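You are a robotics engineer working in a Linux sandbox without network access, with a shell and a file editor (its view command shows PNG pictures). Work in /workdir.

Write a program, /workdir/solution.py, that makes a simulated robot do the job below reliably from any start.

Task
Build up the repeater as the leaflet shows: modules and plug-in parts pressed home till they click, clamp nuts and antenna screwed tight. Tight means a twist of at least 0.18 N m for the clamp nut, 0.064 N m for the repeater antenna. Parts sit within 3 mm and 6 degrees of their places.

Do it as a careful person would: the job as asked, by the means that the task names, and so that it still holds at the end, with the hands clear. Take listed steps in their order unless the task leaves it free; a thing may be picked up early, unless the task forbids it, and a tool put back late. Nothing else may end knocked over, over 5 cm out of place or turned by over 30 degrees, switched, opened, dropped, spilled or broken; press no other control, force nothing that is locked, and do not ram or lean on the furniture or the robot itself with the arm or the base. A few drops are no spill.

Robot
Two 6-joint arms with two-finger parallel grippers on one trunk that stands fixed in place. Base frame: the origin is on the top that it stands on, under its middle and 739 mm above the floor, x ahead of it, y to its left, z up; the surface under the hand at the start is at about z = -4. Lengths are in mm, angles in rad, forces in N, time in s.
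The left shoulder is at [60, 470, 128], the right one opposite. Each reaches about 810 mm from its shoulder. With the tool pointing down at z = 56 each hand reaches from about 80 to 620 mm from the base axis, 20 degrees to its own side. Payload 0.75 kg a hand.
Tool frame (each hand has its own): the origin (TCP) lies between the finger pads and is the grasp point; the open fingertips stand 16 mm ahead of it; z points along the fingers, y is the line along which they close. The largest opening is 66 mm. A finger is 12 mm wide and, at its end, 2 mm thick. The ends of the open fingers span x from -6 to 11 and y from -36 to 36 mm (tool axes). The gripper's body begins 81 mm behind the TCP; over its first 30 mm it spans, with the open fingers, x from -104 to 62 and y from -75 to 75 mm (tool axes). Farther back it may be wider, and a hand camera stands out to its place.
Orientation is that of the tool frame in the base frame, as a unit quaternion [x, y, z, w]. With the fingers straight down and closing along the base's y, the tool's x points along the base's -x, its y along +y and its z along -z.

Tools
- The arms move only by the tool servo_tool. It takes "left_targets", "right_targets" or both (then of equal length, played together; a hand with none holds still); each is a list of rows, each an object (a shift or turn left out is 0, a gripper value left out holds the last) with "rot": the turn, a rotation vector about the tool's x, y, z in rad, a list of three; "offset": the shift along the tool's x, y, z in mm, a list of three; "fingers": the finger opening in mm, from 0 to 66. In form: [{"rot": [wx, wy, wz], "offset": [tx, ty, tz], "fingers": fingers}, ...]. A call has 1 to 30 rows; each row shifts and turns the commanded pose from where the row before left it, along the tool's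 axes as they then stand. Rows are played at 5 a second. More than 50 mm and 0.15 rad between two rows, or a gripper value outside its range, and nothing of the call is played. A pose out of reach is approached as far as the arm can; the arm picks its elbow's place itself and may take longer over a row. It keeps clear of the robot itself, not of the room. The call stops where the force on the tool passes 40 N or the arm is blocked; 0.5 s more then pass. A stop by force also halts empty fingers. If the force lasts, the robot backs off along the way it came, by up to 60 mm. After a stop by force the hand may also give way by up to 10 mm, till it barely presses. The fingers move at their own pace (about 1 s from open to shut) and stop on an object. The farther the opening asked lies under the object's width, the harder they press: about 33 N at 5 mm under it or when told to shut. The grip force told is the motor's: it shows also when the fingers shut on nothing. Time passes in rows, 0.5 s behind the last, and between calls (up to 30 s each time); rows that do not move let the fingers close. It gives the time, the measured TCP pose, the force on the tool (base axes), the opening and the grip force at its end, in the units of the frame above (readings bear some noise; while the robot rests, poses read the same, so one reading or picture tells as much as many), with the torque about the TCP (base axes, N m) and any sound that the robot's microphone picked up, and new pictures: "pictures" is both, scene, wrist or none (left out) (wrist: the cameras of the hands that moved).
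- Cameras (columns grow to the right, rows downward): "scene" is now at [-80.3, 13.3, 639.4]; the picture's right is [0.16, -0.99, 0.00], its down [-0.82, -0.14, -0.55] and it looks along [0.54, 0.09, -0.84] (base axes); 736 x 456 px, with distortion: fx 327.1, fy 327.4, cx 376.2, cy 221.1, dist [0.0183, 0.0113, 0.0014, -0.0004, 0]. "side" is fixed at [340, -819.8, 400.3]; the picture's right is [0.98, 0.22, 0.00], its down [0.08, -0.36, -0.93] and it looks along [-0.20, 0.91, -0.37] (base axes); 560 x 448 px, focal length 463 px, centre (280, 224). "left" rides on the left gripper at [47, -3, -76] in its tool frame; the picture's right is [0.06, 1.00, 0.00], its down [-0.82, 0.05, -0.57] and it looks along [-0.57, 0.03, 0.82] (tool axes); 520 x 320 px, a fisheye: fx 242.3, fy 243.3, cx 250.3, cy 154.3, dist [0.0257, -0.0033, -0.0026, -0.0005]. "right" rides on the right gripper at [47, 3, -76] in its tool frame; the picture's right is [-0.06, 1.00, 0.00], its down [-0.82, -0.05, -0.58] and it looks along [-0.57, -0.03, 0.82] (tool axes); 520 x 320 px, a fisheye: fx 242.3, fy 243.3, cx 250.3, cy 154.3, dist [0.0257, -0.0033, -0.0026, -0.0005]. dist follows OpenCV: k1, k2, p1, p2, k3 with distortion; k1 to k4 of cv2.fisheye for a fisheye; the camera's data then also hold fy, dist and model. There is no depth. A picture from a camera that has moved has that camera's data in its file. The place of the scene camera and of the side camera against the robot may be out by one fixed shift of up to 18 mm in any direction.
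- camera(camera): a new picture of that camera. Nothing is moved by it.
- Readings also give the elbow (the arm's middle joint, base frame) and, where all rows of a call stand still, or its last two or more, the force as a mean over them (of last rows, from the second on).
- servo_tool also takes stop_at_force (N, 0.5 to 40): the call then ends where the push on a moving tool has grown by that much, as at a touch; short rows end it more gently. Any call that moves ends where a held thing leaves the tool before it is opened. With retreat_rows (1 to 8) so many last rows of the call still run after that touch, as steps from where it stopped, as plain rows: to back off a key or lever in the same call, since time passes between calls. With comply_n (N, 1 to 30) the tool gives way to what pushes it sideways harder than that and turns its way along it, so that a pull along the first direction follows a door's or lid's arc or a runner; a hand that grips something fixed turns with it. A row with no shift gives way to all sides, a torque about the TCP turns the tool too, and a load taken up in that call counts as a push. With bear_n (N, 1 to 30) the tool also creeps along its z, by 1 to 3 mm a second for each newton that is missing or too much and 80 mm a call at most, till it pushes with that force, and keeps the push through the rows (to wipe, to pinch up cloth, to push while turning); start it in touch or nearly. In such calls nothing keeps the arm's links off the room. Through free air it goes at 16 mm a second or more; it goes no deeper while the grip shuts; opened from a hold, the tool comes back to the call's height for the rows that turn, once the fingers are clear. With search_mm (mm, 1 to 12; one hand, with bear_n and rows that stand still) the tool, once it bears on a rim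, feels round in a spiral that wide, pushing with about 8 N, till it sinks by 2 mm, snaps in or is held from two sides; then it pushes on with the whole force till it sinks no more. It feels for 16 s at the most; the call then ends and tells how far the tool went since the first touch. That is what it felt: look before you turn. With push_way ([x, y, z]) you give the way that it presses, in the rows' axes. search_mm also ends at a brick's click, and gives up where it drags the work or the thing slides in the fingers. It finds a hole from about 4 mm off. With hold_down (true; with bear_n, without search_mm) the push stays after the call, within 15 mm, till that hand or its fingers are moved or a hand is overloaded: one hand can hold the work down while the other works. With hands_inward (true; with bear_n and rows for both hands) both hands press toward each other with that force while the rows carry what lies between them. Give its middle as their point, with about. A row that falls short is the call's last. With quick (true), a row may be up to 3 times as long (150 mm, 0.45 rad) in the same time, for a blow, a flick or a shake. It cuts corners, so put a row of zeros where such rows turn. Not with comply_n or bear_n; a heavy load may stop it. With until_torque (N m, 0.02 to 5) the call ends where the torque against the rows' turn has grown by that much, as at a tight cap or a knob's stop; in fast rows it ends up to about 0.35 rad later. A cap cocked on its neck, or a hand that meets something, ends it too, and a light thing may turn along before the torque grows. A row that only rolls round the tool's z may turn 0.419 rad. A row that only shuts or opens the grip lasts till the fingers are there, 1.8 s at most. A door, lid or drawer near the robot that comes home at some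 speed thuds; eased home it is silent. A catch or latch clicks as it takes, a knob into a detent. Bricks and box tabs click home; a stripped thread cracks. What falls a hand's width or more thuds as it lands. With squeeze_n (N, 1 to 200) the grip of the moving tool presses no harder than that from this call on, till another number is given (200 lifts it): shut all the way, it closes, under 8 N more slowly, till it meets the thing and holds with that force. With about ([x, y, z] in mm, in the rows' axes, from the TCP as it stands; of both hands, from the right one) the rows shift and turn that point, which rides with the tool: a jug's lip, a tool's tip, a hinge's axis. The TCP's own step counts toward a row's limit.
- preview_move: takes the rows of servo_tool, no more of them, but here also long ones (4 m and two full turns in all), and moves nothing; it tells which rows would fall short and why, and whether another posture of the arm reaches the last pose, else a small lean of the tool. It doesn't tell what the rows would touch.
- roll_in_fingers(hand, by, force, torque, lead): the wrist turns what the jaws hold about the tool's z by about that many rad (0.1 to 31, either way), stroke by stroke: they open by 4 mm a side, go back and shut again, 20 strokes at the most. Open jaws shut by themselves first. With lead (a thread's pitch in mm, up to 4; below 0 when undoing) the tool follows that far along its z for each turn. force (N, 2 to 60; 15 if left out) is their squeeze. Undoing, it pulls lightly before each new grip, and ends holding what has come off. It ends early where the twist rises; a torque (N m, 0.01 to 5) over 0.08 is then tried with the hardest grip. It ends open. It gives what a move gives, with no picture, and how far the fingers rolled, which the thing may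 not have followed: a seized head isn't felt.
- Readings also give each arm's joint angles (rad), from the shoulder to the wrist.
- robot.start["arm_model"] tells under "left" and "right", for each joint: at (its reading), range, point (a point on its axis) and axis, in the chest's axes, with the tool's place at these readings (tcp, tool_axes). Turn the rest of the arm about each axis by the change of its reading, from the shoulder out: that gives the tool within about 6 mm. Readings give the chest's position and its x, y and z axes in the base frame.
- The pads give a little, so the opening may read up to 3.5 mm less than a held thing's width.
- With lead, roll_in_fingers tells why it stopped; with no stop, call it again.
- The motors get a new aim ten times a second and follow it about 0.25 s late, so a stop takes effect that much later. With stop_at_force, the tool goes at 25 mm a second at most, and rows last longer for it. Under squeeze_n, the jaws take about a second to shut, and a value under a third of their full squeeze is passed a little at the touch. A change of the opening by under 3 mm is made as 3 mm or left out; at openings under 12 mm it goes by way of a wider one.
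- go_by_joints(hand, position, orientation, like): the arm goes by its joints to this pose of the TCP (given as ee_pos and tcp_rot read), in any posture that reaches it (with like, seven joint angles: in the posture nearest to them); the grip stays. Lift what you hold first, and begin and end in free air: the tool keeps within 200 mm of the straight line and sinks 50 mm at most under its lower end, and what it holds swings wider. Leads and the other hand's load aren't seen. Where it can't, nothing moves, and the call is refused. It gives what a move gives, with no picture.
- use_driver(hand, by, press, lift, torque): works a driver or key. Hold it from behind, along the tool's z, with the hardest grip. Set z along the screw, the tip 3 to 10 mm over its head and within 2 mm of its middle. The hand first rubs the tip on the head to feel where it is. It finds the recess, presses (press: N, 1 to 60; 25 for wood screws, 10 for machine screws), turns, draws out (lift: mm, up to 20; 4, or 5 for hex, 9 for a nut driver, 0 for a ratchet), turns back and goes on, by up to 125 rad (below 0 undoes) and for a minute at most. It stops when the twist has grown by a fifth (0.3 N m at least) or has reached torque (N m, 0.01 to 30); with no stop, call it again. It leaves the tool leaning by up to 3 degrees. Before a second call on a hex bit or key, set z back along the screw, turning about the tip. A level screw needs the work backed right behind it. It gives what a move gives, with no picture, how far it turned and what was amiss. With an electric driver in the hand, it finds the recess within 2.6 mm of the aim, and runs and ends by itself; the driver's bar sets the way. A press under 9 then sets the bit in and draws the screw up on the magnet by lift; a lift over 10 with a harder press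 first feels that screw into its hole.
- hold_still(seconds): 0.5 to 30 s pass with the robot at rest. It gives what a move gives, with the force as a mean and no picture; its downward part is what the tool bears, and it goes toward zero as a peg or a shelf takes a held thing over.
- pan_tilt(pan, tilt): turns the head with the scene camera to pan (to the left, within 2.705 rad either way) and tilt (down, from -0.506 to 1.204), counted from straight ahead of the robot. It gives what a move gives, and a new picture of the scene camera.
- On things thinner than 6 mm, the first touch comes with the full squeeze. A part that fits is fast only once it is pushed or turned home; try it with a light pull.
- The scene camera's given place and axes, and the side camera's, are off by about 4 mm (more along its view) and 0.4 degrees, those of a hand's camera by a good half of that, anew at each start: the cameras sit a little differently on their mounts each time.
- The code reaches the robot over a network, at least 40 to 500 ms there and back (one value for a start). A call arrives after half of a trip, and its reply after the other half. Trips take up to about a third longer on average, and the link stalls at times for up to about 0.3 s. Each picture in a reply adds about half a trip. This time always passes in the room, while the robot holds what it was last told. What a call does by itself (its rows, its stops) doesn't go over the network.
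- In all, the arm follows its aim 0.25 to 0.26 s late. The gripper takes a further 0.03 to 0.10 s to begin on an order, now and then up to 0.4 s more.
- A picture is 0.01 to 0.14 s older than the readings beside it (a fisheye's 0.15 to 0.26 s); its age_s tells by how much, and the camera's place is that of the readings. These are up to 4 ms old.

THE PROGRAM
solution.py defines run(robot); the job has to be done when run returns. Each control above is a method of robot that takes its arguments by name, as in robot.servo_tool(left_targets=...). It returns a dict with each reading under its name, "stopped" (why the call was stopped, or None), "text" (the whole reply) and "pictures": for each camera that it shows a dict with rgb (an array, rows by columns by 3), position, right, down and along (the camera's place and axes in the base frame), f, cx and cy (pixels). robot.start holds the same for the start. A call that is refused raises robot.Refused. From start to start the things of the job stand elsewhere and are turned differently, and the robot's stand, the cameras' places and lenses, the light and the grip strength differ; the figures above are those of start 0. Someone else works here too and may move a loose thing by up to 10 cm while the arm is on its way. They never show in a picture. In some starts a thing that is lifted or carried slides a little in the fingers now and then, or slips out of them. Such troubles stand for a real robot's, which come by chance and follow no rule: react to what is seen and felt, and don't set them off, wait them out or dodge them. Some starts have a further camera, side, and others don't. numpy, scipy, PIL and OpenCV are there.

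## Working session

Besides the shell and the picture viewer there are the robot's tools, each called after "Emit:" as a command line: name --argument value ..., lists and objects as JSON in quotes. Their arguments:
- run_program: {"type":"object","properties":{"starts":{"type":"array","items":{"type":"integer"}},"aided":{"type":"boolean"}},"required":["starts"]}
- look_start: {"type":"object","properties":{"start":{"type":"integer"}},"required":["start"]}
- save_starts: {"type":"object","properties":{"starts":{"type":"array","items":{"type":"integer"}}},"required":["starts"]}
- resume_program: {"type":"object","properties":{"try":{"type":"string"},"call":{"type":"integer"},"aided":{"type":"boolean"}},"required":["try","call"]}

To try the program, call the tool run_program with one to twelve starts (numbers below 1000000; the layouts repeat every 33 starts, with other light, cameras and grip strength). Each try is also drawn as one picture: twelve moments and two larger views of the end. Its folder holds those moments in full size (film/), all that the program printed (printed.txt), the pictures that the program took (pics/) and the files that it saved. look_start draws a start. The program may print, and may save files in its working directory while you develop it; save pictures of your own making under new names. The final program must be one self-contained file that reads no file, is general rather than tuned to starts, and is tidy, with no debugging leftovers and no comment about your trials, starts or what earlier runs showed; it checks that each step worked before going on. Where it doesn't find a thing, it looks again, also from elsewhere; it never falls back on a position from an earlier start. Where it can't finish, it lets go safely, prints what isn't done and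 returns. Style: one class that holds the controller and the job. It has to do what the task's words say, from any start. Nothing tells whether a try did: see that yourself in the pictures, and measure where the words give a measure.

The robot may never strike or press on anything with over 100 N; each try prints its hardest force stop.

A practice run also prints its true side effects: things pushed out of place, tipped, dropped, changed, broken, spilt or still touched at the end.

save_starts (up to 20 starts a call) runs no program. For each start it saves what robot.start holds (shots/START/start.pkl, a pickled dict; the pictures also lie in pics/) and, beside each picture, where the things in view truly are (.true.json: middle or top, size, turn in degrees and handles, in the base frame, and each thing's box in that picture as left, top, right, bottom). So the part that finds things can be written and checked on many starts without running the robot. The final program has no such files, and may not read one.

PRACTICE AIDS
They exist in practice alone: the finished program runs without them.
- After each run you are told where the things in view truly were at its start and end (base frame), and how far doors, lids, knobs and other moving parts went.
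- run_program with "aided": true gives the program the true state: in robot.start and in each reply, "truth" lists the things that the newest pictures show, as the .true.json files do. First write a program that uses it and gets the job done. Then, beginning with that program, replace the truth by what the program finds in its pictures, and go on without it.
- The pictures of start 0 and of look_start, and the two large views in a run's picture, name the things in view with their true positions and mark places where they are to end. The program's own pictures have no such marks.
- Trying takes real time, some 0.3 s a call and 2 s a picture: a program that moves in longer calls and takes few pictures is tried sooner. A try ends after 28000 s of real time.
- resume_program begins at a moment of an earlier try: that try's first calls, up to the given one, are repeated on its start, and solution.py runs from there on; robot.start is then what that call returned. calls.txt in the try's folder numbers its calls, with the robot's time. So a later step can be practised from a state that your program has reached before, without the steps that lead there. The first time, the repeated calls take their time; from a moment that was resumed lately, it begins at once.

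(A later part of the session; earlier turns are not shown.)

```bash
cd /workdir && cat src/p6_class.py
```

```text
# ---------------------------------------------------------------- the job

# What the pictures calibrate: the joints' zeros, the cameras' mounts and the places of bench, chassis and tray.
ZEROS = {"left": slice(0, 6), "right": slice(6, 12)}
MOUNTS = {"left": slice(12, 18), "right": slice(18, 24)}
BENCH_PLACE, CHASSIS_PLACE, TRAY_PLACE = slice(24, 28), slice(28, 31), slice(31, 34)
FIRST_DOUBT = np.r_[[0.012, 0.012, 0.012, 0.035, 0.035, 0.035] * 2, [2, 2, 2, 0.004, 0.004, 0.004] * 2,
                    12, 12, 6, 0.04, 7, 7, 0.03, 0.1, 0.1, 0.001]
DRIFT = np.r_[[0.0003] * 12, [0.03, 0.03, 0.03, 0.0001, 0.0001, 0.0001] * 2,
              0.02, 0.02, 0.02, 0, 0.15, 0.15, 0.001, 0.1, 0.1, 0.0005]
SHOVE = np.array([12, 12, 0.06])
OPEN, PICK_GAPE, SEAT_GAPE = 66.0, 12.0, 3.0
REGRASP, ATTEMPTS, UNCLEAR = 4.0, 8, 0.4
LEVER = np.array([1, 1, 1, 150, 150, 150])
# How far below the rim of its seat a part is aimed as it lands, and with what push.
LANDINGS = {**dict.fromkeys(PLUGS, (6, 7)), "module": (6, 1), "bar": (6, 1), "nut": (2, 1), "antenna": (7, 2)}
TORQUES, PITCH, STROKE = {"nut": 0.18, "antenna": 0.064}, 1.0, 5.3
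# Points of the bench that each hand looks at in a survey, and its bearing in degrees.
OUTLOOKS = {"right": [(330, -150, 0), (150, 30, 180), (300, 160, 120), (390, 240, 40), (420, 10, 90)],
            "left": [(60, -150, 0), (20, 80, 180), (-60, 0, -90), (-150, -140, -90), (-280, 80, -60), (-450, 0, 0)]}


class RepeaterJob:
    """Drives the robot and builds the repeater."""

    def __init__(self, robot):
        self.robot, self.reading = robot, robot.start
        self.state, self.doubt = np.zeros(len(FIRST_DOUBT)), np.diag(FIRST_DOUBT ** 2)
        self.aims = dict.fromkeys(HANDS)
        self.senses = {hand: np.zeros(6) for hand in HANDS}
        self.push, self.clicked, self.jolted = 0.0, False, set()
        self.goals, self.mounts, self.dice = {}, {}, np.random.default_rng(0)
        self.parts, self.pads = kit(), []
        self.held = self.grip = self.busy = None
        self.grips, self.shares = [], []

    # ------------------------------------------------------------ where things are

    def read_pose(self, hand):
        return pose_of(self.reading[f"{hand}_ee_pos"], Rotation.from_quat(self.reading[f"{hand}_tcp_rot"]).as_matrix())

    def joints(self, hand):
        return joints_for(hand, self.read_pose(hand)) + self.state[ZEROS[hand]]

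    def tool(self, hand):
        return tool_at(hand, self.joints(hand))

    def opening(self, hand):
        return self.reading[f"{hand}_grip_width"]

    def bench(self, state=None):
        x, y, z, yaw = (self.state if state is None else state)[BENCH_PLACE]
        return shift(x, y, z) @ turn("z", yaw)

    def chassis(self, state=None):
        x, y, yaw = (self.state if state is None else state)[CHASSIS_PLACE]
        return self.bench(state) @ shift(x, y) @ turn("z", yaw)

    def tray(self, state=None):
        x, y, yaw = (self.state if state is None else state)[TRAY_PLACE]
        return self.bench(state) @ shift(*TRAY_AT + (x, y, 0)) @ turn("z", yaw) @ shift(*-TRAY_AT)

    def bodies(self, without=None):
        """Everything that stands in the way, as (model, pose) pairs."""
        # An arm's base is as far ahead of its given place as the tool is of its reading.
        leads = [(tool_at(hand, PARKED + self.state[ZEROS[hand]]) - tool_at(hand, PARKED))[0, 3] for hand in HANDS]
        bench, bases = self.bench(), [(shape, shift(lead) @ pose) for (shape, pose), lead in zip(ARM_BASES, np.repeat(leads, 2))]
        fixed = [(TABLE, bench), (TRAY, self.tray()), (ROOM, bench), (OTHER_KIT, bench), (CHASSIS, self.chassis()),
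                 (LEAFLET, bench @ LEAFLET_AT), (STAND, np.eye(4)), *bases, *self.pads]
        return fixed + [(part.model, part.pose) for part in self.parts
                        if part.pose is not None and part is not without and part is not self.held]

    def hiders(self, without=None):
        """What may hide things from a camera, as (model, pose) pairs."""
        return [(CHASSIS, self.chassis()), (TRAY, self.tray()), (TABLE, shift(z=-3) @ self.bench()),
                *((shape, shift(z=-3) @ pose) for shape, pose in self.pads)] + [
            (part.model, part.pose) for part in self.parts if part.pose is not None and part is not without]

    def own_room(self, hand, joints, width):
        """How much nearer to the arm's base the robot, which goes by its readings, would let the hand come."""
        tools = tool_at(hand, joints - self.state[ZEROS[hand]])
        return clearance(balls_at(tools, np.r_[HAND_BALLS, finger_balls(width)]), ARM_BASES, 40.0) - 10

    def room_at(self, hand, joints, width, bodies):
        """How much room the arm has at each of these joint angles; less than none where it would pick another posture."""
        _, fore, tool = arm_frames(hand, joints)
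        balls = [balls_at(tool, np.r_[HAND_BALLS, finger_balls(width)]), balls_at(fore, FOREARM_BALLS)]
        if self.held:
            balls.append(balls_at(tool @ self.grip, self.held.balls))
        room = np.minimum(clearance(np.concatenate(balls, -2), bodies), self.own_room(hand, joints, width))
        return np.where(abs(joints_for(hand, tool) - joints).max(-1) < 0.01, room, -99)

    # ------------------------------------------------------------ moving

    def play(self, hand, path, fingers=None, push=0.0, **options):
        """Moves along true joint angles, one row each, and ends pushing down with about this force."""
        if self.aims[hand] is None:
            self.take_aim(hand)
        rows = []
        for goal, self.push in zip(path, np.linspace(self.push, push, len(path) + 1)[1:]):
            self.senses[hand] = np.clip(self.senses[hand] + (goal - self.goals[hand]) / 0.0007, -1, 1)
            self.goals[hand] = goal
            for pose in between(self.aims[hand], self.aim_for(hand, goal), 49, 0.148):
                step = step_of(inverse(self.aims[hand]) @ pose)
                if norm(step[:3]) < 0.6 and norm(step[3:]) < 0.006:
                    rows.append({})
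                else:
                    rows.append({"offset": step[:3].tolist(), "rot": step[3:].tolist()})
                    self.aims[hand] = pose
        if fingers is not None:
            rows[0]["fingers"] = float(fingers)
        chunks = np.array_split(rows, (len(rows) + 29) // 30)
        for chunk in chunks:
            extra = options if chunk is chunks[-1] else {**options, "pictures": "none"}
            self.command("servo_tool", **{f"{hand}_targets": list(chunk)}, **extra)
            if self.reading["stopped"]:
                raise RuntimeError(self.reading["stopped"])
            if "out of reach" in self.reading["text"]:
                self.jolted.add(hand)
                if norm(self.lag(hand) * LEVER) > 10 + push:
                    self.take_aim(hand)
                    raise RuntimeError("out of reach")

    def command(self, control, **arguments):
        """Calls a control and keeps its reply. After a stop the commanded poses are the measured ones."""
        self.reading = getattr(self.robot, control)(**arguments)
        self.clicked |= any("heard" in line and ("snap" in line or "click" in line)
                            for line in self.reading["text"].splitlines())
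        if self.reading["stopped"]:
            self.push, self.jolted = 0.0, set(HANDS)
            for hand in HANDS:
                self.aims[hand], self.goals[hand] = self.read_pose(hand), self.joints(hand)

    def aim_for(self, hand, goal):
        """The pose to command so that the joints, with their sag and friction, come to the goal."""
        sag = sag_of(hand, goal, self.push)
        trail = (FRICTION + FRICTION_SHARE * abs(sag)) * self.senses[hand]
        return tool_at(hand, goal - self.state[ZEROS[hand]] - sag + trail)

    def take_aim(self, hand):
        """Sets the commanded pose, from which rows count, to a known one."""
        self.goals[hand], self.senses[hand] = self.joints(hand), np.zeros(6)
        aim = self.aims[hand] = self.aim_for(hand, self.goals[hand])
        self.jolted.discard(hand)
        self.command("go_by_joints", hand=hand, position=aim[:3, 3].tolist(), like=list(self.reading[f"{hand}_joint angles"]),
                     orientation=Rotation.from_matrix(aim[:3, :3]).as_quat().tolist())

    def lag(self, hand):
        """The step from the tool's goal to where it is."""
        return difference(self.tool(hand), tool_at(hand, self.goals[hand]))

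    def trim(self, hand):
        """Learns from where a move through free air ended."""
        lag = self.lag(hand)
        self.aims[hand] = nudged(self.aims[hand], lag * np.clip(norm(lag * LEVER) / 7, 0.3, 0.9))
        if norm(lag * LEVER) > 9:
            self.jolted.add(hand)

    def settle(self, hand):
        """Brings the tool nearer to its goal, from a little above it, if it has come to rest off it."""
        goal = tool_at(hand, self.goals[hand])
        for _ in range(2):
            if 2.5 < norm(self.lag(hand)[:3]) < 10:
                self.glide(hand, shift(z=8 + max(self.lag(hand)[2], 0)) @ goal, 2, 2)
                self.trim(hand)
                self.glide(hand, goal, 1.5, 2)
        if norm(self.lag(hand)[:3]) > 5:
            raise RuntimeError("the fingers are blocked")

    def route(self, hand, goal):
        """The shortest free path of joint angles to the goal, by way of some postures around the straight one."""
        if joint_room(goal) < -0.1:
            raise RuntimeError("out of reach")
        ends, bodies, width = np.array([self.joints(hand), goal]), self.bodies(), self.opening(hand)
        tools = tool_at(hand, ends)
        ends = joints_for(hand, tools)
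        rooms = self.room_at(hand, ends, width, bodies)

        def free(start, end):
            dense = np.linspace(start, end, 2 * len(joint_path(start, end)) + 1)
            away = norm(tool_at(hand, dense)[:, None, :3, 3] - tools[:, :3, 3])
            return (self.room_at(hand, dense, width, bodies) >= np.minimum((rooms - 1.5 + 0.15 * away).min(1), 15)).all()

        scatter = self.dice.random((3, 150, 6))
        near = ends[0] + scatter[0] * (goal - ends[0]) + scatter[1] - 0.5 + scatter[2, :, :1] * (0, -0.7, 0, 0, 0, 0)
        near = np.vstack([joints_for(hand, shift(z=z) @ tools) for z in (40, 90, 160)] + [PARKED, near])
        near = np.clip(near, JOINTS_LOW, JOINTS_HIGH)
        stops = np.r_[ends, near[self.room_at(hand, near, width, bodies) > 8]]
        lengths, tested = rows_for(stops[:, None] - stops) + 3, set()
        for _ in range(400):
            before, way = csgraph.dijkstra(lengths, indices=1, return_predecessors=True)[1], [0]
            if before[0] < 0:
                break
            while way[-1] != 1:
                way.append(before[way[-1]])
            legs = list(zip(way, way[1:]))
            blocked = [(a, b) for a, b in legs if (a, b) not in tested and not free(stops[a], stops[b])]
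            if not blocked:
                return np.vstack([[*joint_path(stops[a], stops[b]), stops[b]] for a, b in legs])
            tested.update(legs)
            for a, b in blocked:
                lengths[a, b] = lengths[b, a] = 0
        raise RuntimeError("no free way for the arm")

    def travel(self, hand, goal, **options):
        """Takes a hand to these joint angles, after the other one has made room."""
        if self.busy != hand:
            self.park()
        self.busy = hand
        if hand in self.jolted:
            self.take_aim(hand)
        self.play(hand, [*self.route(hand, goal), goal], **options)
        self.trim(hand)

    def glide(self, hand, pose, stride=12, rests=0, **options):
        """Moves the tool straight to a pose, by the stride in each row."""
        path = joints_for(hand, between(tool_at(hand, self.goals[hand]), pose, stride))
        if joint_room(path).min() < -0.1:
            raise RuntimeError("out of reach")
        self.play(hand, [*path] + [path[-1]] * rests, **options)

    def relax(self, hand, push=0.0, goal=None, **options):
        """Lets the arm rest without strain where it is, or at joint angles nearby."""
        self.goals[hand], self.senses[hand] = self.joints(hand) if goal is None else goal, np.zeros(6)
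        self.play(hand, [self.goals[hand]] * 2, push=push, **options)

    def fingers(self, hand, width, **options):
        self.command("servo_tool", **{f"{hand}_targets": [{"fingers": float(width)}, {}]}, **options)

    # ------------------------------------------------------------ seeing

    def camera_of(self, view, state, jitter=np.zeros(6)):
        """The true pose of a view's camera by a calibration."""
        if view.hand is None:
            return nudged(view.given, jitter)
        tool = tool_at(view.hand, view.joints + state[ZEROS[view.hand]] + jitter)
        return tool @ nudged(self.mounts[view.hand], state[MOUNTS[view.hand]])

    def last_view(self, camera):
        """The view of the last reply, with the robot's own parts marked as not clear."""
        view = make_view(self.reading["pictures"][camera])
        view.hand, view.given = camera if camera in HANDS else None, view.pose
        if view.hand:
            view.joints = joints_for(camera, self.read_pose(camera))
            view.pose = self.camera_of(view, self.state)
            if self.held:
                self.held.pose = self.tool(camera) @ self.grip
            corners = place(inverse(view.pose) @ self.tool(camera), finger_corners(self.opening(camera), FINGER[:, 0]))
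            cover(view, np.concatenate([corners[:, 1:], corners[:, :-1]], 2).reshape(-1, 8, 3), 3)
        return view

    def register(self, view, tries=3):
        """Finds the view's true pose by the chassis and the tray, and learns from it."""
        size = len(self.state)
        self.doubt = self.doubt + np.diag(DRIFT ** 2)
        jitter = (0.0008 + 0.08 * stretch(view.joints), 0.0008) if view.hand else (7, 0.007)
        root = np.diag(np.r_[np.zeros(size), np.repeat(jitter, 3)])
        root[:size, :size] = np.linalg.cholesky(self.doubt)
        hiders = self.hiders()
        modules = [(part, self.hiders(part)) for part in self.parts if part.seated and part.kind == "module"]

        def sights_at(x):
            state = self.state + x[:size]
            camera, chassis = self.camera_of(view, state, x[size:]), self.chassis(state)
            return [sight_of(view, CHASSIS, chassis, camera, hiders[1:]),
                    sight_of(view, TRAY, self.tray(state), camera, hiders[:1] + hiders[2:]),
                    *(sight_of(view, part.model, chassis @ part.seat, camera, others) for part, others in modules)]

        result = fit(sights_at, root, tries)
        for own, sights in ((CHASSIS_PLACE, np.arange(len(modules) + 2) != 1), (TRAY_PLACE, [1])):
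            if view.hand and result.found[sights].sum() < 0.5 * result.sought[sights].sum() - 5:
                shoved = fit(sights_at, np.c_[root, np.eye(len(root))[:, own] * SHOVE], tries)
                result = shoved if shoved.share > result.share + 0.1 else result
        good = result.share > 0.55 and result.found.sum() > 40
        if good:
            self.state, self.doubt = self.state + result.x[:size], result.cov[:size, :size]
            view.pose = self.camera_of(view, self.state, result.x[size:])
            for part in self.parts:
                part.pose = self.chassis() @ part.seat if part.seated else part.pose
        return good

    def find_mounts(self):
        """Finds where each hand's camera sits by the fingers in its first picture."""
        for hand in HANDS:
            view = make_view(self.reading["pictures"][hand])
            self.mounts[hand] = inverse(self.read_pose(hand)) @ view.pose
            fingers, own = fingers_model(self.opening(hand)), MOUNTS[hand]
            result, mount = max(((fit(lambda x: [sight_of(view, fingers, np.eye(4), nudged(mount, x))], FIRST_DOUBT[own], 4), mount)
                                 for mount in self.mounts[hand] @ shift(z=np.arange(-9, 13, 3))),
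                                key=lambda pair: pair[0].share - 0.004 * pair[0].strain ** 2)
            if result.share > 0.6:
                self.mounts[hand], self.state[own], self.doubt[own, own] = mount, result.x, result.cov

    def find_bench(self, view):
        """Finds the dark chassis beside the light tray."""
        x, y = np.meshgrid(np.arange(-160, 441, 4), np.arange(-120, 121, 4))
        pattern = np.float32((abs(x - TRAY_AT[0]) < 120) & (abs(y - TRAY_AT[1]) < 105)) - 0.4 * ((abs(x) < 135) & (abs(y) < 75))
        xs, ys, guesses = np.arange(-700, 900, 4), np.arange(0, 760, 4), []
        for yaw in np.arange(-120, -59, 3) * DEG:
            frame = shift(z=20) @ turn("z", yaw)
            scores = cv2.matchTemplate(plan_of(view, frame, xs, ys)[0].mean(2), np.float32(pattern), cv2.TM_CCOEFF_NORMED)
            guesses += [(scores[j, i], *place(frame, at(xs[i] + 160, ys[j] + 120, -25)), yaw)
                        for j, i in np.argwhere(scores == ndimage.maximum_filter(scores, 15))]
        for _, *self.state[BENCH_PLACE] in sorted(guesses, reverse=True)[:25]:
            if self.register(view, 6):
                return True
        self.state[BENCH_PLACE] = 0
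        return False

    def park(self):
        """Takes the arms out of the way."""
        for hand in HANDS:
            if hand not in self.goals:
                start = self.joints(hand)
                raised = start - (0, 0.2, 0, 0, 0, 0)
                self.play(hand, np.r_[joint_path(start, raised), joint_path(raised, PARKED)], fingers=OPEN)
        if self.busy:
            self.travel(self.busy, PARKED, fingers=OPEN)
            self.busy = None

    def look_at(self, hands, point, distance, side=EZ, bearing=None, without=None):
        """Takes a picture of a point, from as near to the given side as an arm can; None if none can."""
        yaw, pitch, roll, farther = (a.ravel() for a in np.meshgrid(
            np.arange(0, 360, 20) * DEG, np.arange(-72, 49, 12) * DEG, (-0.4, 0, 0.4), (0, 40, 90)))
        gaze, reach = at(-np.sin(20 * DEG), 0, np.cos(20 * DEG)), distance + farther
        poses = shift(*point) @ turn("z", yaw) @ turn("y", np.pi - pitch) @ turn("x", roll)
        sides = -poses[:, :3, :3] @ gaze
        poses = poses @ shift(*-(HAND_CAMERA + np.outer(reach, gaze)).T)
        rays = point + sides[:, None] * np.linspace(15, reach, 20).T[..., None]
        sight = clearance(np.concatenate([rays, 0 * rays[..., :1]], -1), self.bodies(without), 10.0)
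        cost = (8 * norm(sides - unit(side)) + abs(roll) + 0.04 * farther - 0.4 * sight
                + (0 if bearing is None else abs(wrap(yaw - bearing))))
        options, bodies = [], self.bodies()
        for hand in hands:
            joints = joints_for(hand, poses)
            costs = (cost + 0.3 * abs(joints - self.joints(hand)).sum(1) + 12 * stretch(joints)
                     + 0.01 * norm(point - SHOULDERS[hand]))
            order = [k for k in np.argsort(costs) if sight[k] > 2 and joint_room(joints[k]) > 0]
            for batch in np.array_split(order, len(order) // 60 + 1) if order else ():
                good = batch[self.room_at(hand, joints[batch], OPEN, bodies) > 18]
                if len(good):
                    options.append((costs[good[0]], hand, joints[good[0]]))
                    break
        if not options:
            return None
        _, hand, joints = min(options)
        self.travel(hand, joints, fingers=OPEN, pictures="wrist")
        view = self.last_view(hand)
        self.register(view)
        return view
```

```bash
cd /workdir && cat src/p8_handle.py src/p9_job.py
```

```text
    # ------------------------------------------------------------ handling

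    def check_grip(self, hand):
        """Finds in the last picture how the held part sits in the fingers. A single unclear picture is passed over."""
        part, tool = self.held, self.tool(hand)
        view = make_view(self.reading["pictures"][hand])
        view.pose, view.leniency = tool @ nudged(self.mounts[hand], self.state[MOUNTS[hand]]), 0.5
        result, slid = find_grip(view, part, tool, self.grips, max(self.shares[-2:]))
        self.shares.append(result.share)
        if max(self.shares[-2:]) < UNCLEAR or self.opening(hand) < 3:
            raise RuntimeError("it is not seen in the fingers")
        if result.share >= UNCLEAR:
            # The outline of the dark knob tells little of its distance.
            pose = plumbed(view, part, result.pose, tool @ self.grips[0]) if part.kind == "knob" else result.pose
            self.grip = inverse(tool) @ pose
            if slid:
                self.grips[1:] = *self.grips[1:][-1:], self.grip
        part.pose = tool @ self.grip

    def approach(self, part, hand, pose, opening):
        """Takes the tool to a pose near the part, and finds the part anew from there."""
        self.travel(hand, joints_for(hand, pose), fingers=opening, pictures="wrist")
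        view = self.last_view(hand)
        view.leniency = 0.4
        result = refit([view], part, part.pose, RESTING * 1.5, self.hiders(part))
        if result.found[0] < 0.5 * result.sought[0] - 3:
            raise RuntimeError("it is not where it was")
        if result.share > 0.5 and result.sought[0] > 10:
            part.pose = result.pose

    def pick(self, part, move):
        """Takes the part up. Grasps like this one count as a little worse from now on, so that a new attempt differs."""
        hand, grasps = move.hand, part.grasps
        alike = (grasps.poses[:, :3, 2] @ (part.twins @ move.grasp)[:, :3, 2].T).max(1) > 0.96
        grasps.costs = grasps.costs + 0.6 * (alike & (grasps.widths == move.width))
        self.approach(part, hand, part.pose @ move.grasp @ shift(z=-STANDOFF), OPEN)
        goal = part.pose @ move.grasp
        self.glide(hand, goal @ shift(z=-STANDOFF + 8), 3, fingers=min(move.width + PICK_GAPE, OPEN))
        self.trim(hand)
        self.glide(hand, goal, 6, 2)
        self.settle(hand)
        self.fingers(hand, 0)
        part.misses = part.misses + 1 if self.opening(hand) < 3 else 0
        if part.misses > 1:
            part.ruled_out.append(place(part.pose, part.middle))
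            part.pose = None
        if abs(self.opening(hand) - move.width + 1) > 4:
            raise RuntimeError("the fingers did not close on it")
        grip = inverse(self.tool(hand)) @ part.pose
        grip[1, 3] -= place(grip, move.grasp[:3, 3])[1]
        self.held, self.grip = part, grip @ inverse(move.twin)
        self.grips, self.shares = [self.grip], [0.72]
        self.glide(hand, shift(z=part.lift) @ goal, 8, 2, pictures="wrist")
        self.check_grip(hand)
        if self.shares[-1] < UNCLEAR:
            self.grope(part, hand, goal @ self.grip)
            raise RuntimeError("it has slid too far in the fingers")

    def let_go(self, hand, gape):
        """Opens the fingers by the gape and draws them back."""
        self.relax(hand, 1.0)
        part, self.held = self.held, None
        part.pose = self.tool(hand) @ self.grip
        self.fingers(hand, min(self.opening(hand) + gape + 1, OPEN))

    def put(self, part, hand, pose):
        self.travel(hand, joints_for(hand, shift(z=25) @ pose @ inverse(self.grip)), pictures="wrist")
        self.check_grip(hand)
        self.check_room(hand, pose)
        goal = pose @ inverse(self.grip)
        self.glide(hand, shift(z=7) @ goal, 6)
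        self.trim(hand)
        self.glide(hand, shift(z=-1.5) @ goal, 3)
        self.let_go(hand, PICK_GAPE)
        part.pose = pose
        self.glide(hand, goal @ shift(z=-STANDOFF), 8)

    def grope(self, part, hand, pose):
        """Lowers a part that may hang lower than is known toward a pose, and lets go once it bears on something."""
        lags = [np.inf] * 2
        for goal in between(tool_at(hand, self.goals[hand]), pose @ inverse(self.grip), 5):
            self.glide(hand, goal, 3)
            lags.append(self.lag(hand)[2])
            if lags[-1] > lags[-3] + 7:
                break
        self.let_go(hand, PICK_GAPE)
        part.pose = pose
        self.glide(hand, leaned(hand, self.tool(hand) @ shift(z=-STANDOFF)), 8)

    def lay_down(self, part, hand):
        """Sets the held part on the table, as low as its grip allows."""
        rests = turn("y", np.pi + np.arange(-75, 76, 3) * DEG) @ self.grip
        rests[:, :3, 3] -= place(rests, part.middle)
        rests[:, 2, 3] -= place(rests, part.balls[:, :3])[..., 2].min(1)
        stops, seen = self.stops_for(part, rests), self.shares[-1] >= UNCLEAR
        tools = stops @ inverse(self.grip)
        joints = joints_for(hand, np.array([tools, shift(z=40 if seen else part.lift + 10) @ tools, tools @ shift(z=-STANDOFF)]))
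        cost = (20 * place(stops, part.middle)[:, 2] / part.size.max() + 0.01 * rows_for(joints[0] - self.joints(hand))
                + 20 * np.maximum(0.2 - joint_room(joints).min(0), 0))
        order, bodies = np.argsort(cost), self.bodies(part)
        order = order[joint_room(joints[:, order]).min(0) > -0.05]
        for batch in np.array_split(order, len(order) // 100 + 1):
            good = batch[self.room_at(hand, joints[0, batch], min(self.opening(hand) + PICK_GAPE, OPEN), bodies) > -0.5]
            if len(good) and seen:
                return self.put(part, hand, stops[good[0]])
            if len(good):
                self.travel(hand, joints[1, good[0]])
                return self.grope(part, hand, stops[good[0]])
        raise RuntimeError("there is no room to set it down")

    def drag(self, part):
        """Drags a part that can't be gripped into the open, with the fingertips on its top."""
        touch, planned = self.plan_drag(part), part.pose
        hand, push = touch.hand, 15 if part.size.max() > 100 else 6
        self.approach(part, hand, shift(z=30) @ touch.pose, touch.width)
        start = shift(*place(part.pose, part.middle)[:2] - place(planned, part.middle)[:2]) @ touch.pose
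        self.glide(hand, shift(z=12) @ start, 4)
        self.trim(hand)
        self.glide(hand, shift(z=3) @ start, 3)
        self.glide(hand, start, 2, 3, push=push)
        self.glide(hand, shift(*touch.way) @ start, 4, 2, push=push)
        if self.lag(hand)[2] > -4:
            part.pose = shift(*(touch.way + self.lag(hand)[:3])[:2]) @ part.pose
        self.glide(hand, shift(*touch.way + 30 * EZ) @ start, 8)

    def find_seat(self, part, hand):
        """The part's seat, as the last picture shows it from where the hand is reckoned to be."""
        view = self.last_view(hand)
        self.register(view)
        seat = self.camera_of(view, self.state) @ inverse(view.pose) @ self.chassis() @ part.seat
        if self.held:
            self.check_grip(hand)
        hosts = [host for host in self.parts[:4] if host.seated and part.kind in PLUGS
                 and abs(host.seat[0, 3] - part.seat[0, 3]) < 30]
        if hosts:
            spread = [0.8, 0.8, 0.4, 0.003, 0.003, 0.006]
            found = [refit([view], host, seat @ inverse(part.seat) @ host.seat, spread, self.hiders(host)).pose
                     @ inverse(host.seat) @ part.seat for host in hosts]
            seat = nudged(seat, np.mean([difference(pose, seat) for pose in found], 0))
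        return seat

    def landing(self, part, hand, rim):
        """By the last picture: the seat, where the held part is from it, how high it stands and whether it is in."""
        seat = self.find_seat(part, hand)
        tool = inverse(seat) @ self.tool(hand)
        miss = step_of(tool @ self.grip)
        height = miss[2] + abs(miss[[4, 3]]) @ part.size[:2] / 2
        off = norm(miss[:2])
        if part.kind == "nut":
            entered = off < 2.6 and -3 < miss[2] - part.proud < 1.8
        elif part.kind == "antenna":
            entered = off < 4 and -3 < miss[2] - part.proud < max(5.5 - 1.5 * off, 2.7)
        else:
            entered = off < 5 and height < (rim - 6.7 if part.kind == "knob" else max(rim - 3.2, part.proud + 2.3))
        return Record(seat=seat, miss=miss[:3], height=height, entered=entered)

    def hover(self, part, hand):
        """Brings the held part over its seat, and gives that."""
        seat = self.chassis() @ part.seat
        self.check_room(hand, shift(z=part.lift - 15) @ seat)
        self.travel(hand, joints_for(hand, shift(z=part.lift) @ seat @ inverse(self.grip)), pictures="wrist")
        seat = self.find_seat(part, hand)
        self.check_room(hand, shift(z=part.depth + 5) @ seat)
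        self.glide(hand, shift(z=part.depth + 11) @ seat @ inverse(self.grip), 8, 2, pictures="wrist")
        self.trim(hand)
        return self.find_seat(part, hand)

    def check_room(self, hand, pose):
        """Makes sure that the hand can bring the held part, as that sits in the fingers now, to a pose."""
        tool = pose @ inverse(self.grip)
        room = clearance(balls_at(tool, np.r_[HAND_BALLS, finger_balls(self.opening(hand))]), self.bodies())
        if room < -2.5 or joint_room(joints_for(hand, tool)) < -0.08:
            raise RuntimeError("it has slid too far in the fingers")

    def check_hold(self, part, hand, seat):
        """Makes sure that the part is held well enough to be seated."""
        self.check_room(hand, seat @ shift(z=part.proud))
        if clearance(np.r_[FINGER_TIP - 2 * EZ, 0][None], [(part.model, self.grip)]) > 0:
            raise RuntimeError("it hangs by its edge")

    def insert(self, part, hand):
        """Lowers the held part into its seat. Where it lands on the rim, the next likeliest place is tried."""
        seat, rim, (dip, push) = self.hover(part, hand), part.depth, LANDINGS[part.kind]
        offsets, bias = np.stack(np.mgrid[-7:7.1:0.25, -7:7.1:0.25], -1), np.zeros(2)
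        chances = (3 + norm(offsets) ** 2 / 2 + 0.6 * (offsets @ self.grip[1, :2]) ** 2) ** -2
        for _ in range(14):
            self.check_hold(part, hand, seat)
            aim = offsets.reshape(-1, 2)[ndimage.gaussian_filter(chances, 3).argmax()]
            above, near, down = seat @ shift(*aim - bias, rim + np.array([4, 3 - dip, -dip])) @ inverse(self.grip)
            self.glide(hand, above, 2)
            if part.kind == "knob":
                self.feel(hand)
            else:
                lower = shift(z=-np.clip(self.lag(hand)[2] - 1, 0, 7))
                self.glide(hand, lower @ near, 1.2)
                self.glide(hand, lower @ down, 1, 2, push=push, pictures="wrist")
            bias += 0.6 * np.clip(self.lag(hand)[:3] @ seat[:3, :2] - bias, -2.5, 2.5)
            landing = self.landing(part, hand, rim)
            if landing.entered and part.kind in PLUGS:
                # A hand at a slant jams under a hard push; the fingertips then press the part home later.
                hardest = 31 if self.tool(hand)[2, 2] < -0.85 or part.kind == "key" else 24
                self.push_home(hand, shift(z=-max(landing.miss[2], 2)) @ self.tool(hand), 13, hardest)
                if not self.clicked:
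                    self.relax(hand, 6, pictures="wrist")
                    landing = self.landing(part, hand, rim)
            # The tall key would tip over if it were let go before it clicks.
            if self.clicked or (landing.entered and (part.kind != "key" or landing.miss[2] < 2.5)):
                break
            seat, rim = landing.seat, min(max(landing.height, rim + 0.2), part.depth + (0 if part.kind == "module" else 3))
            chances *= 1 - 0.85 * np.exp(-(norm(offsets - landing.miss[:2]) / 1.1) ** 4)
            chances *= 1 - 0.3 * np.exp(-norm(offsets - aim) ** 2)
            self.relax(hand)
            self.glide(hand, shift(z=8) @ self.tool(hand), 3)
        else:
            raise RuntimeError("it does not go in")
        if part.kind not in PLUGS:
            self.sink(part, hand, landing.seat @ shift(*landing.miss[:2], part.proud) @ inverse(self.grip))
        self.let_go(hand, SEAT_GAPE + 1)
        self.check_seat(part, hand)

    def sink(self, part, hand, pose):
        """Lowers a part that has entered its seat till it rests there, as it should at this tool pose."""
        # The ends of the dark antenna are hard to see, so it is felt whether it stands on something.
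        probe = 7 * (part.kind == "antenna")
        self.glide(hand, shift(z=-probe) @ pose, 1.5, 2, push=6 if part.kind == "module" else 2)
        height = (self.tool(hand) - pose)[2, 3]
        if height > 7 or (probe and height < -probe / 2):
            raise RuntimeError("it does not come to rest in its seat")

    def feel(self, hand):
        """Lowers the held part lightly, and feels round till it sinks."""
        self.command("servo_tool", **{f"{hand}_targets": [{}] * 3}, bear_n=4, search_mm=3.5,
                     push_way=(-self.tool(hand)[2, :3]).tolist())
        self.take_aim(hand)
        self.relax(hand, 5, pictures="wrist")

    def push_home(self, hand, pose, push, hardest):
        """Pushes down toward a tool pose, harder whenever it stalls, till there is a click; gives the height left."""
        height, limit = (self.tool(hand) - pose)[2, 3], min(hardest, 32)
        while not self.clicked and height > -4 and push < hardest and norm(self.reading[f"{hand}_contact_force"]) < limit:
            self.glide(hand, shift(z=max(height - 2, 0)) @ pose, 2, 3, push=push)
            height, before = (self.tool(hand) - pose)[2, 3], height
            push += 5 if before - height < 1.5 else 2
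        return height

    def check_seat(self, part, hand):
        """Draws the open hand back, and looks whether the part stands in its seat."""
        self.glide(hand, leaned(hand, self.tool(hand) @ shift(z=-STANDOFF)), 6, 2, pictures="wrist")
        view = self.last_view(hand)
        view.leniency = 0.5
        self.register(view)
        sway = 1.5 + part.tilt * 6
        result = refit([view], part, part.pose, np.array([sway, sway, 3, part.tilt / 2, part.tilt / 2, 0.02]), self.hiders(part), 3)
        part.pose = result.pose
        if not self.clicked and not (result.share > 0.45 and self.in_seat(part)):
            raise RuntimeError("it does not stand in its seat")

    def in_seat(self, part):
        """Whether the part stands in its seat, if not yet home. The antenna's foot is hard to see, so its middle counts."""
        pose = max(inverse(self.chassis() @ part.seat) @ part.pose @ part.twins, key=lambda pose: pose[0, 0])
        level = part.middle[2] if part.kind == "antenna" else part.top - part.size[2]
        play = {"module": 10, "antenna": 7}.get(part.kind, 5)
        off, turned = norm(place(pose, level * EZ)[:2]), step_of(pose)[3:]
        return off < 4.5 and -5 < pose[2, 3] < part.proud + play and norm(turned[:2]) < part.tilt and abs(turned[2]) < 0.25

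    def press(self, part):
        """Presses a part that stands in its seat home with the shut fingertips."""
        seat = self.chassis() @ part.seat
        touch = self.plan_touch(part, seat, place(seat, min(part.top, 60) * EZ))
        if touch is None:
            raise RuntimeError("no hand can press it")
        self.travel(touch.hand, joints_for(touch.hand, shift(z=30) @ touch.pose), fingers=0)
        self.glide(touch.hand, shift(z=part.proud + 1) @ touch.pose, 3)
        height = self.push_home(touch.hand, touch.pose, 6, 50)
        self.glide(touch.hand, shift(z=30) @ touch.pose, 8)
        if not self.clicked and not -4 < height < 1:
            raise RuntimeError("it does not click")

    def roll(self, hand, angle, **options):
        """Turns the tool about its own axis."""
        count = int(abs(angle) / 0.41) + 1
        self.aims[hand], self.goals[hand] = self.aims[hand] @ turn("z", angle), self.goals[hand] + (0, 0, 0, 0, 0, angle)
        self.command("servo_tool", **{f"{hand}_targets": [{"rot": [0, 0, angle / count]}] * count}, **options)

    def stroke(self, part, hand, pose, angle, push=0.0, **options):
        """Grips a part at a tool pose, turns it and goes back open; gives whether its twist ended the turn."""
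        start = joints_for(hand, leaned(hand, pose))
        self.relax(hand, goal=start)
        self.fingers(hand, 0)
        if abs(self.opening(hand) - part.grasps.widths[0]) > 3:
            raise RuntimeError("the fingers did not close on it")
        if push:
            self.relax(hand, push, self.goals[hand])
        self.roll(hand, angle, **options)
        stop = self.reading["stopped"]
        if push and not stop:
            self.relax(hand, goal=self.goals[hand])
        self.fingers(hand, part.size[0] + PICK_GAPE)
        if stop and "torque" not in stop:
            raise RuntimeError(stop)
        if stop:
            self.take_aim(hand)
        self.roll(hand, start[5] - self.goals[hand][5])
        return bool(stop)

    def screw(self, part):
        """Runs a part down its thread and tightens it."""
        hold = shift(z=max(part.top - 24, 3.5) + FINGER_TIP[2]) @ turn("y", np.pi)
        seat, torque = self.chassis() @ part.seat, TORQUES[part.kind]
        hand = min(HANDS, key=lambda hand: norm(seat[:3, 3] - SHOULDERS[hand]))
        start = turn("z", joints_for(hand, seat @ hold)[5] + STROKE / 2) @ shift(z=np.clip((part.pose - seat)[2, 3], 0, part.proud))
        above = leaned(hand, seat @ start @ hold @ shift(z=-STANDOFF))
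        self.travel(hand, joints_for(hand, above), fingers=part.size[0] + PICK_GAPE, pictures="wrist")
        seat = self.find_seat(part, hand)
        part.pose = seat @ start
        self.glide(hand, leaned(hand, part.pose @ hold), 6, 2)
        self.settle(hand)
        for count in range(14):
            grasp = part.pose @ hold @ shift(-part.size[0] / 10)
            if (self.stroke(part, hand, part.pose @ hold, STROKE, 3.0 * (count == 0), until_torque=0.6 * torque)
                    and any(self.stroke(part, hand, grasp, 1.0, until_torque=1.05 * torque) for _ in range(4))):
                break
            part.pose[2, 3] = max(part.pose[2, 3] - PITCH * STROKE / (2 * np.pi), seat[2, 3])
        else:
            raise RuntimeError("it does not get tight")
        # A stop turns the hand back a little, so the last strokes go on till the pads slip.
        for _ in range(3):
            self.stroke(part, hand, grasp, 0.6)
        reckoned = part.pose[2, 3]
        self.check_seat(part, hand)
        if min(reckoned, part.pose[2, 3]) > seat[2, 3] + 3.4:
            raise RuntimeError("it is tight before it is down")


    # ------------------------------------------------------------ the whole job

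    def back_off(self):
        """After a mishap: frees the busy hand, and sets down what it holds."""
        hand, part = self.busy, self.held
        if hand is None:
            return
        self.relax(hand)
        if part and self.opening(hand) < 3:
            part.pose, self.held = self.tool(hand) @ self.grip, None
            middle = place(part.pose, part.middle)
            part.pose[:3, 3] += on_top(middle[None], self.supports(part))[0] + 10 * EZ - middle
        elif part and self.clicked:
            self.let_go(hand, 0)
        close = self.room_at(hand, self.joints(hand), self.opening(hand), self.bodies()) < 10
        if self.held:
            if close:
                self.glide(hand, leaned(hand, shift(z=part.lift - 10) @ self.tool(hand)), 6)
            self.lay_down(part, hand)
        elif close:
            self.fingers(hand, min(self.opening(hand) + 4, OPEN))
            self.glide(hand, leaned(hand, self.tool(hand) @ shift(z=-STANDOFF)), 6)

    def set_aside(self, part):
        """Moves a loose part into the open; gives whether there was a way to."""
        move = self.plan(part, aside=True)
        if move:
            self.pick(part, move)
            self.put(part, move.hand, move.stop)
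        return bool(move)

    def uncover(self, part):
        """Sets loose parts that lie on this one, or on its trace, aside; gives whether there were any."""
        moved = False
        for other in self.parts:
            pose = part.trace if part.pose is None else part.pose
            if other is part or other.seated or other.pose is None or pose is None:
                continue
            if part.pose is None and np.median(other.size) < 0.7 * np.median(part.size):
                continue
            if (clearance(balls_at(other.pose, other.balls), [(part.model, pose)]) < 12
                    and self.inspect(other, []) and (part.pose is None or lies_on(other, part))):
                moved |= self.set_aside(other)
        return moved

    def fetch(self, part):
        """Takes the part up so that it can be seated, if need be by way of the table; gives the hand."""
        for _ in range(7):
            move = self.plan(part)
            if move is None:
                self.drag(part)
                self.locate(part)
                continue
            self.pick(part, move)
            if move.stop is None:
                return move.hand
            self.put(part, move.hand, move.stop)
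        raise RuntimeError("no grasp leads to its place")

    def install(self, part):
        """Takes a part from wherever it is to its seat and makes it fast."""
        if not self.clicked:
            self.uncover(part)
            self.locate(part)
            if self.uncover(part) or (not part.sure and self.set_aside(part)):
                self.locate(part)
            if not self.in_seat(part):
                self.insert(part, self.fetch(part))
        if part.kind in TORQUES:
            self.screw(part)
        elif part.kind != "bar" and not self.clicked:
            self.press(part)
        part.pose, part.seated, self.clicked = self.chassis() @ part.seat, True, False

    def attempt(self, what, step, *arguments):
        """Does a step, and anew after each mishap; gives whether it got done."""
        for count in range(ATTEMPTS):
            try:
                if count:
                    self.back_off()
                step(*arguments)
                return True
            except (RuntimeError, ValueError, IndexError, cv2.error, self.robot.Refused) as trouble:
                print(f"{what}, attempt {count + 1}: {trouble}")
        return False

    def withdraw(self):
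        self.back_off()
        self.park()

    def build(self):
        """Fits the parts in the leaflet's order, as far as it gets, and takes the hands away."""
        self.find_mounts()
        if self.attempt("looking round", self.take_stock):
            for part in self.parts:
                if not self.attempt(part.name, self.install, part):
                    break
        if not self.attempt("withdrawing", self.withdraw):
            print("Not done: taking the hands away.")
        undone = [part.name for part in self.parts if not part.seated]
        print(f"Not done: {', '.join(undone)}." if undone else "The repeater is built up.")


def run(robot):
    RepeaterJob(robot).build()
```

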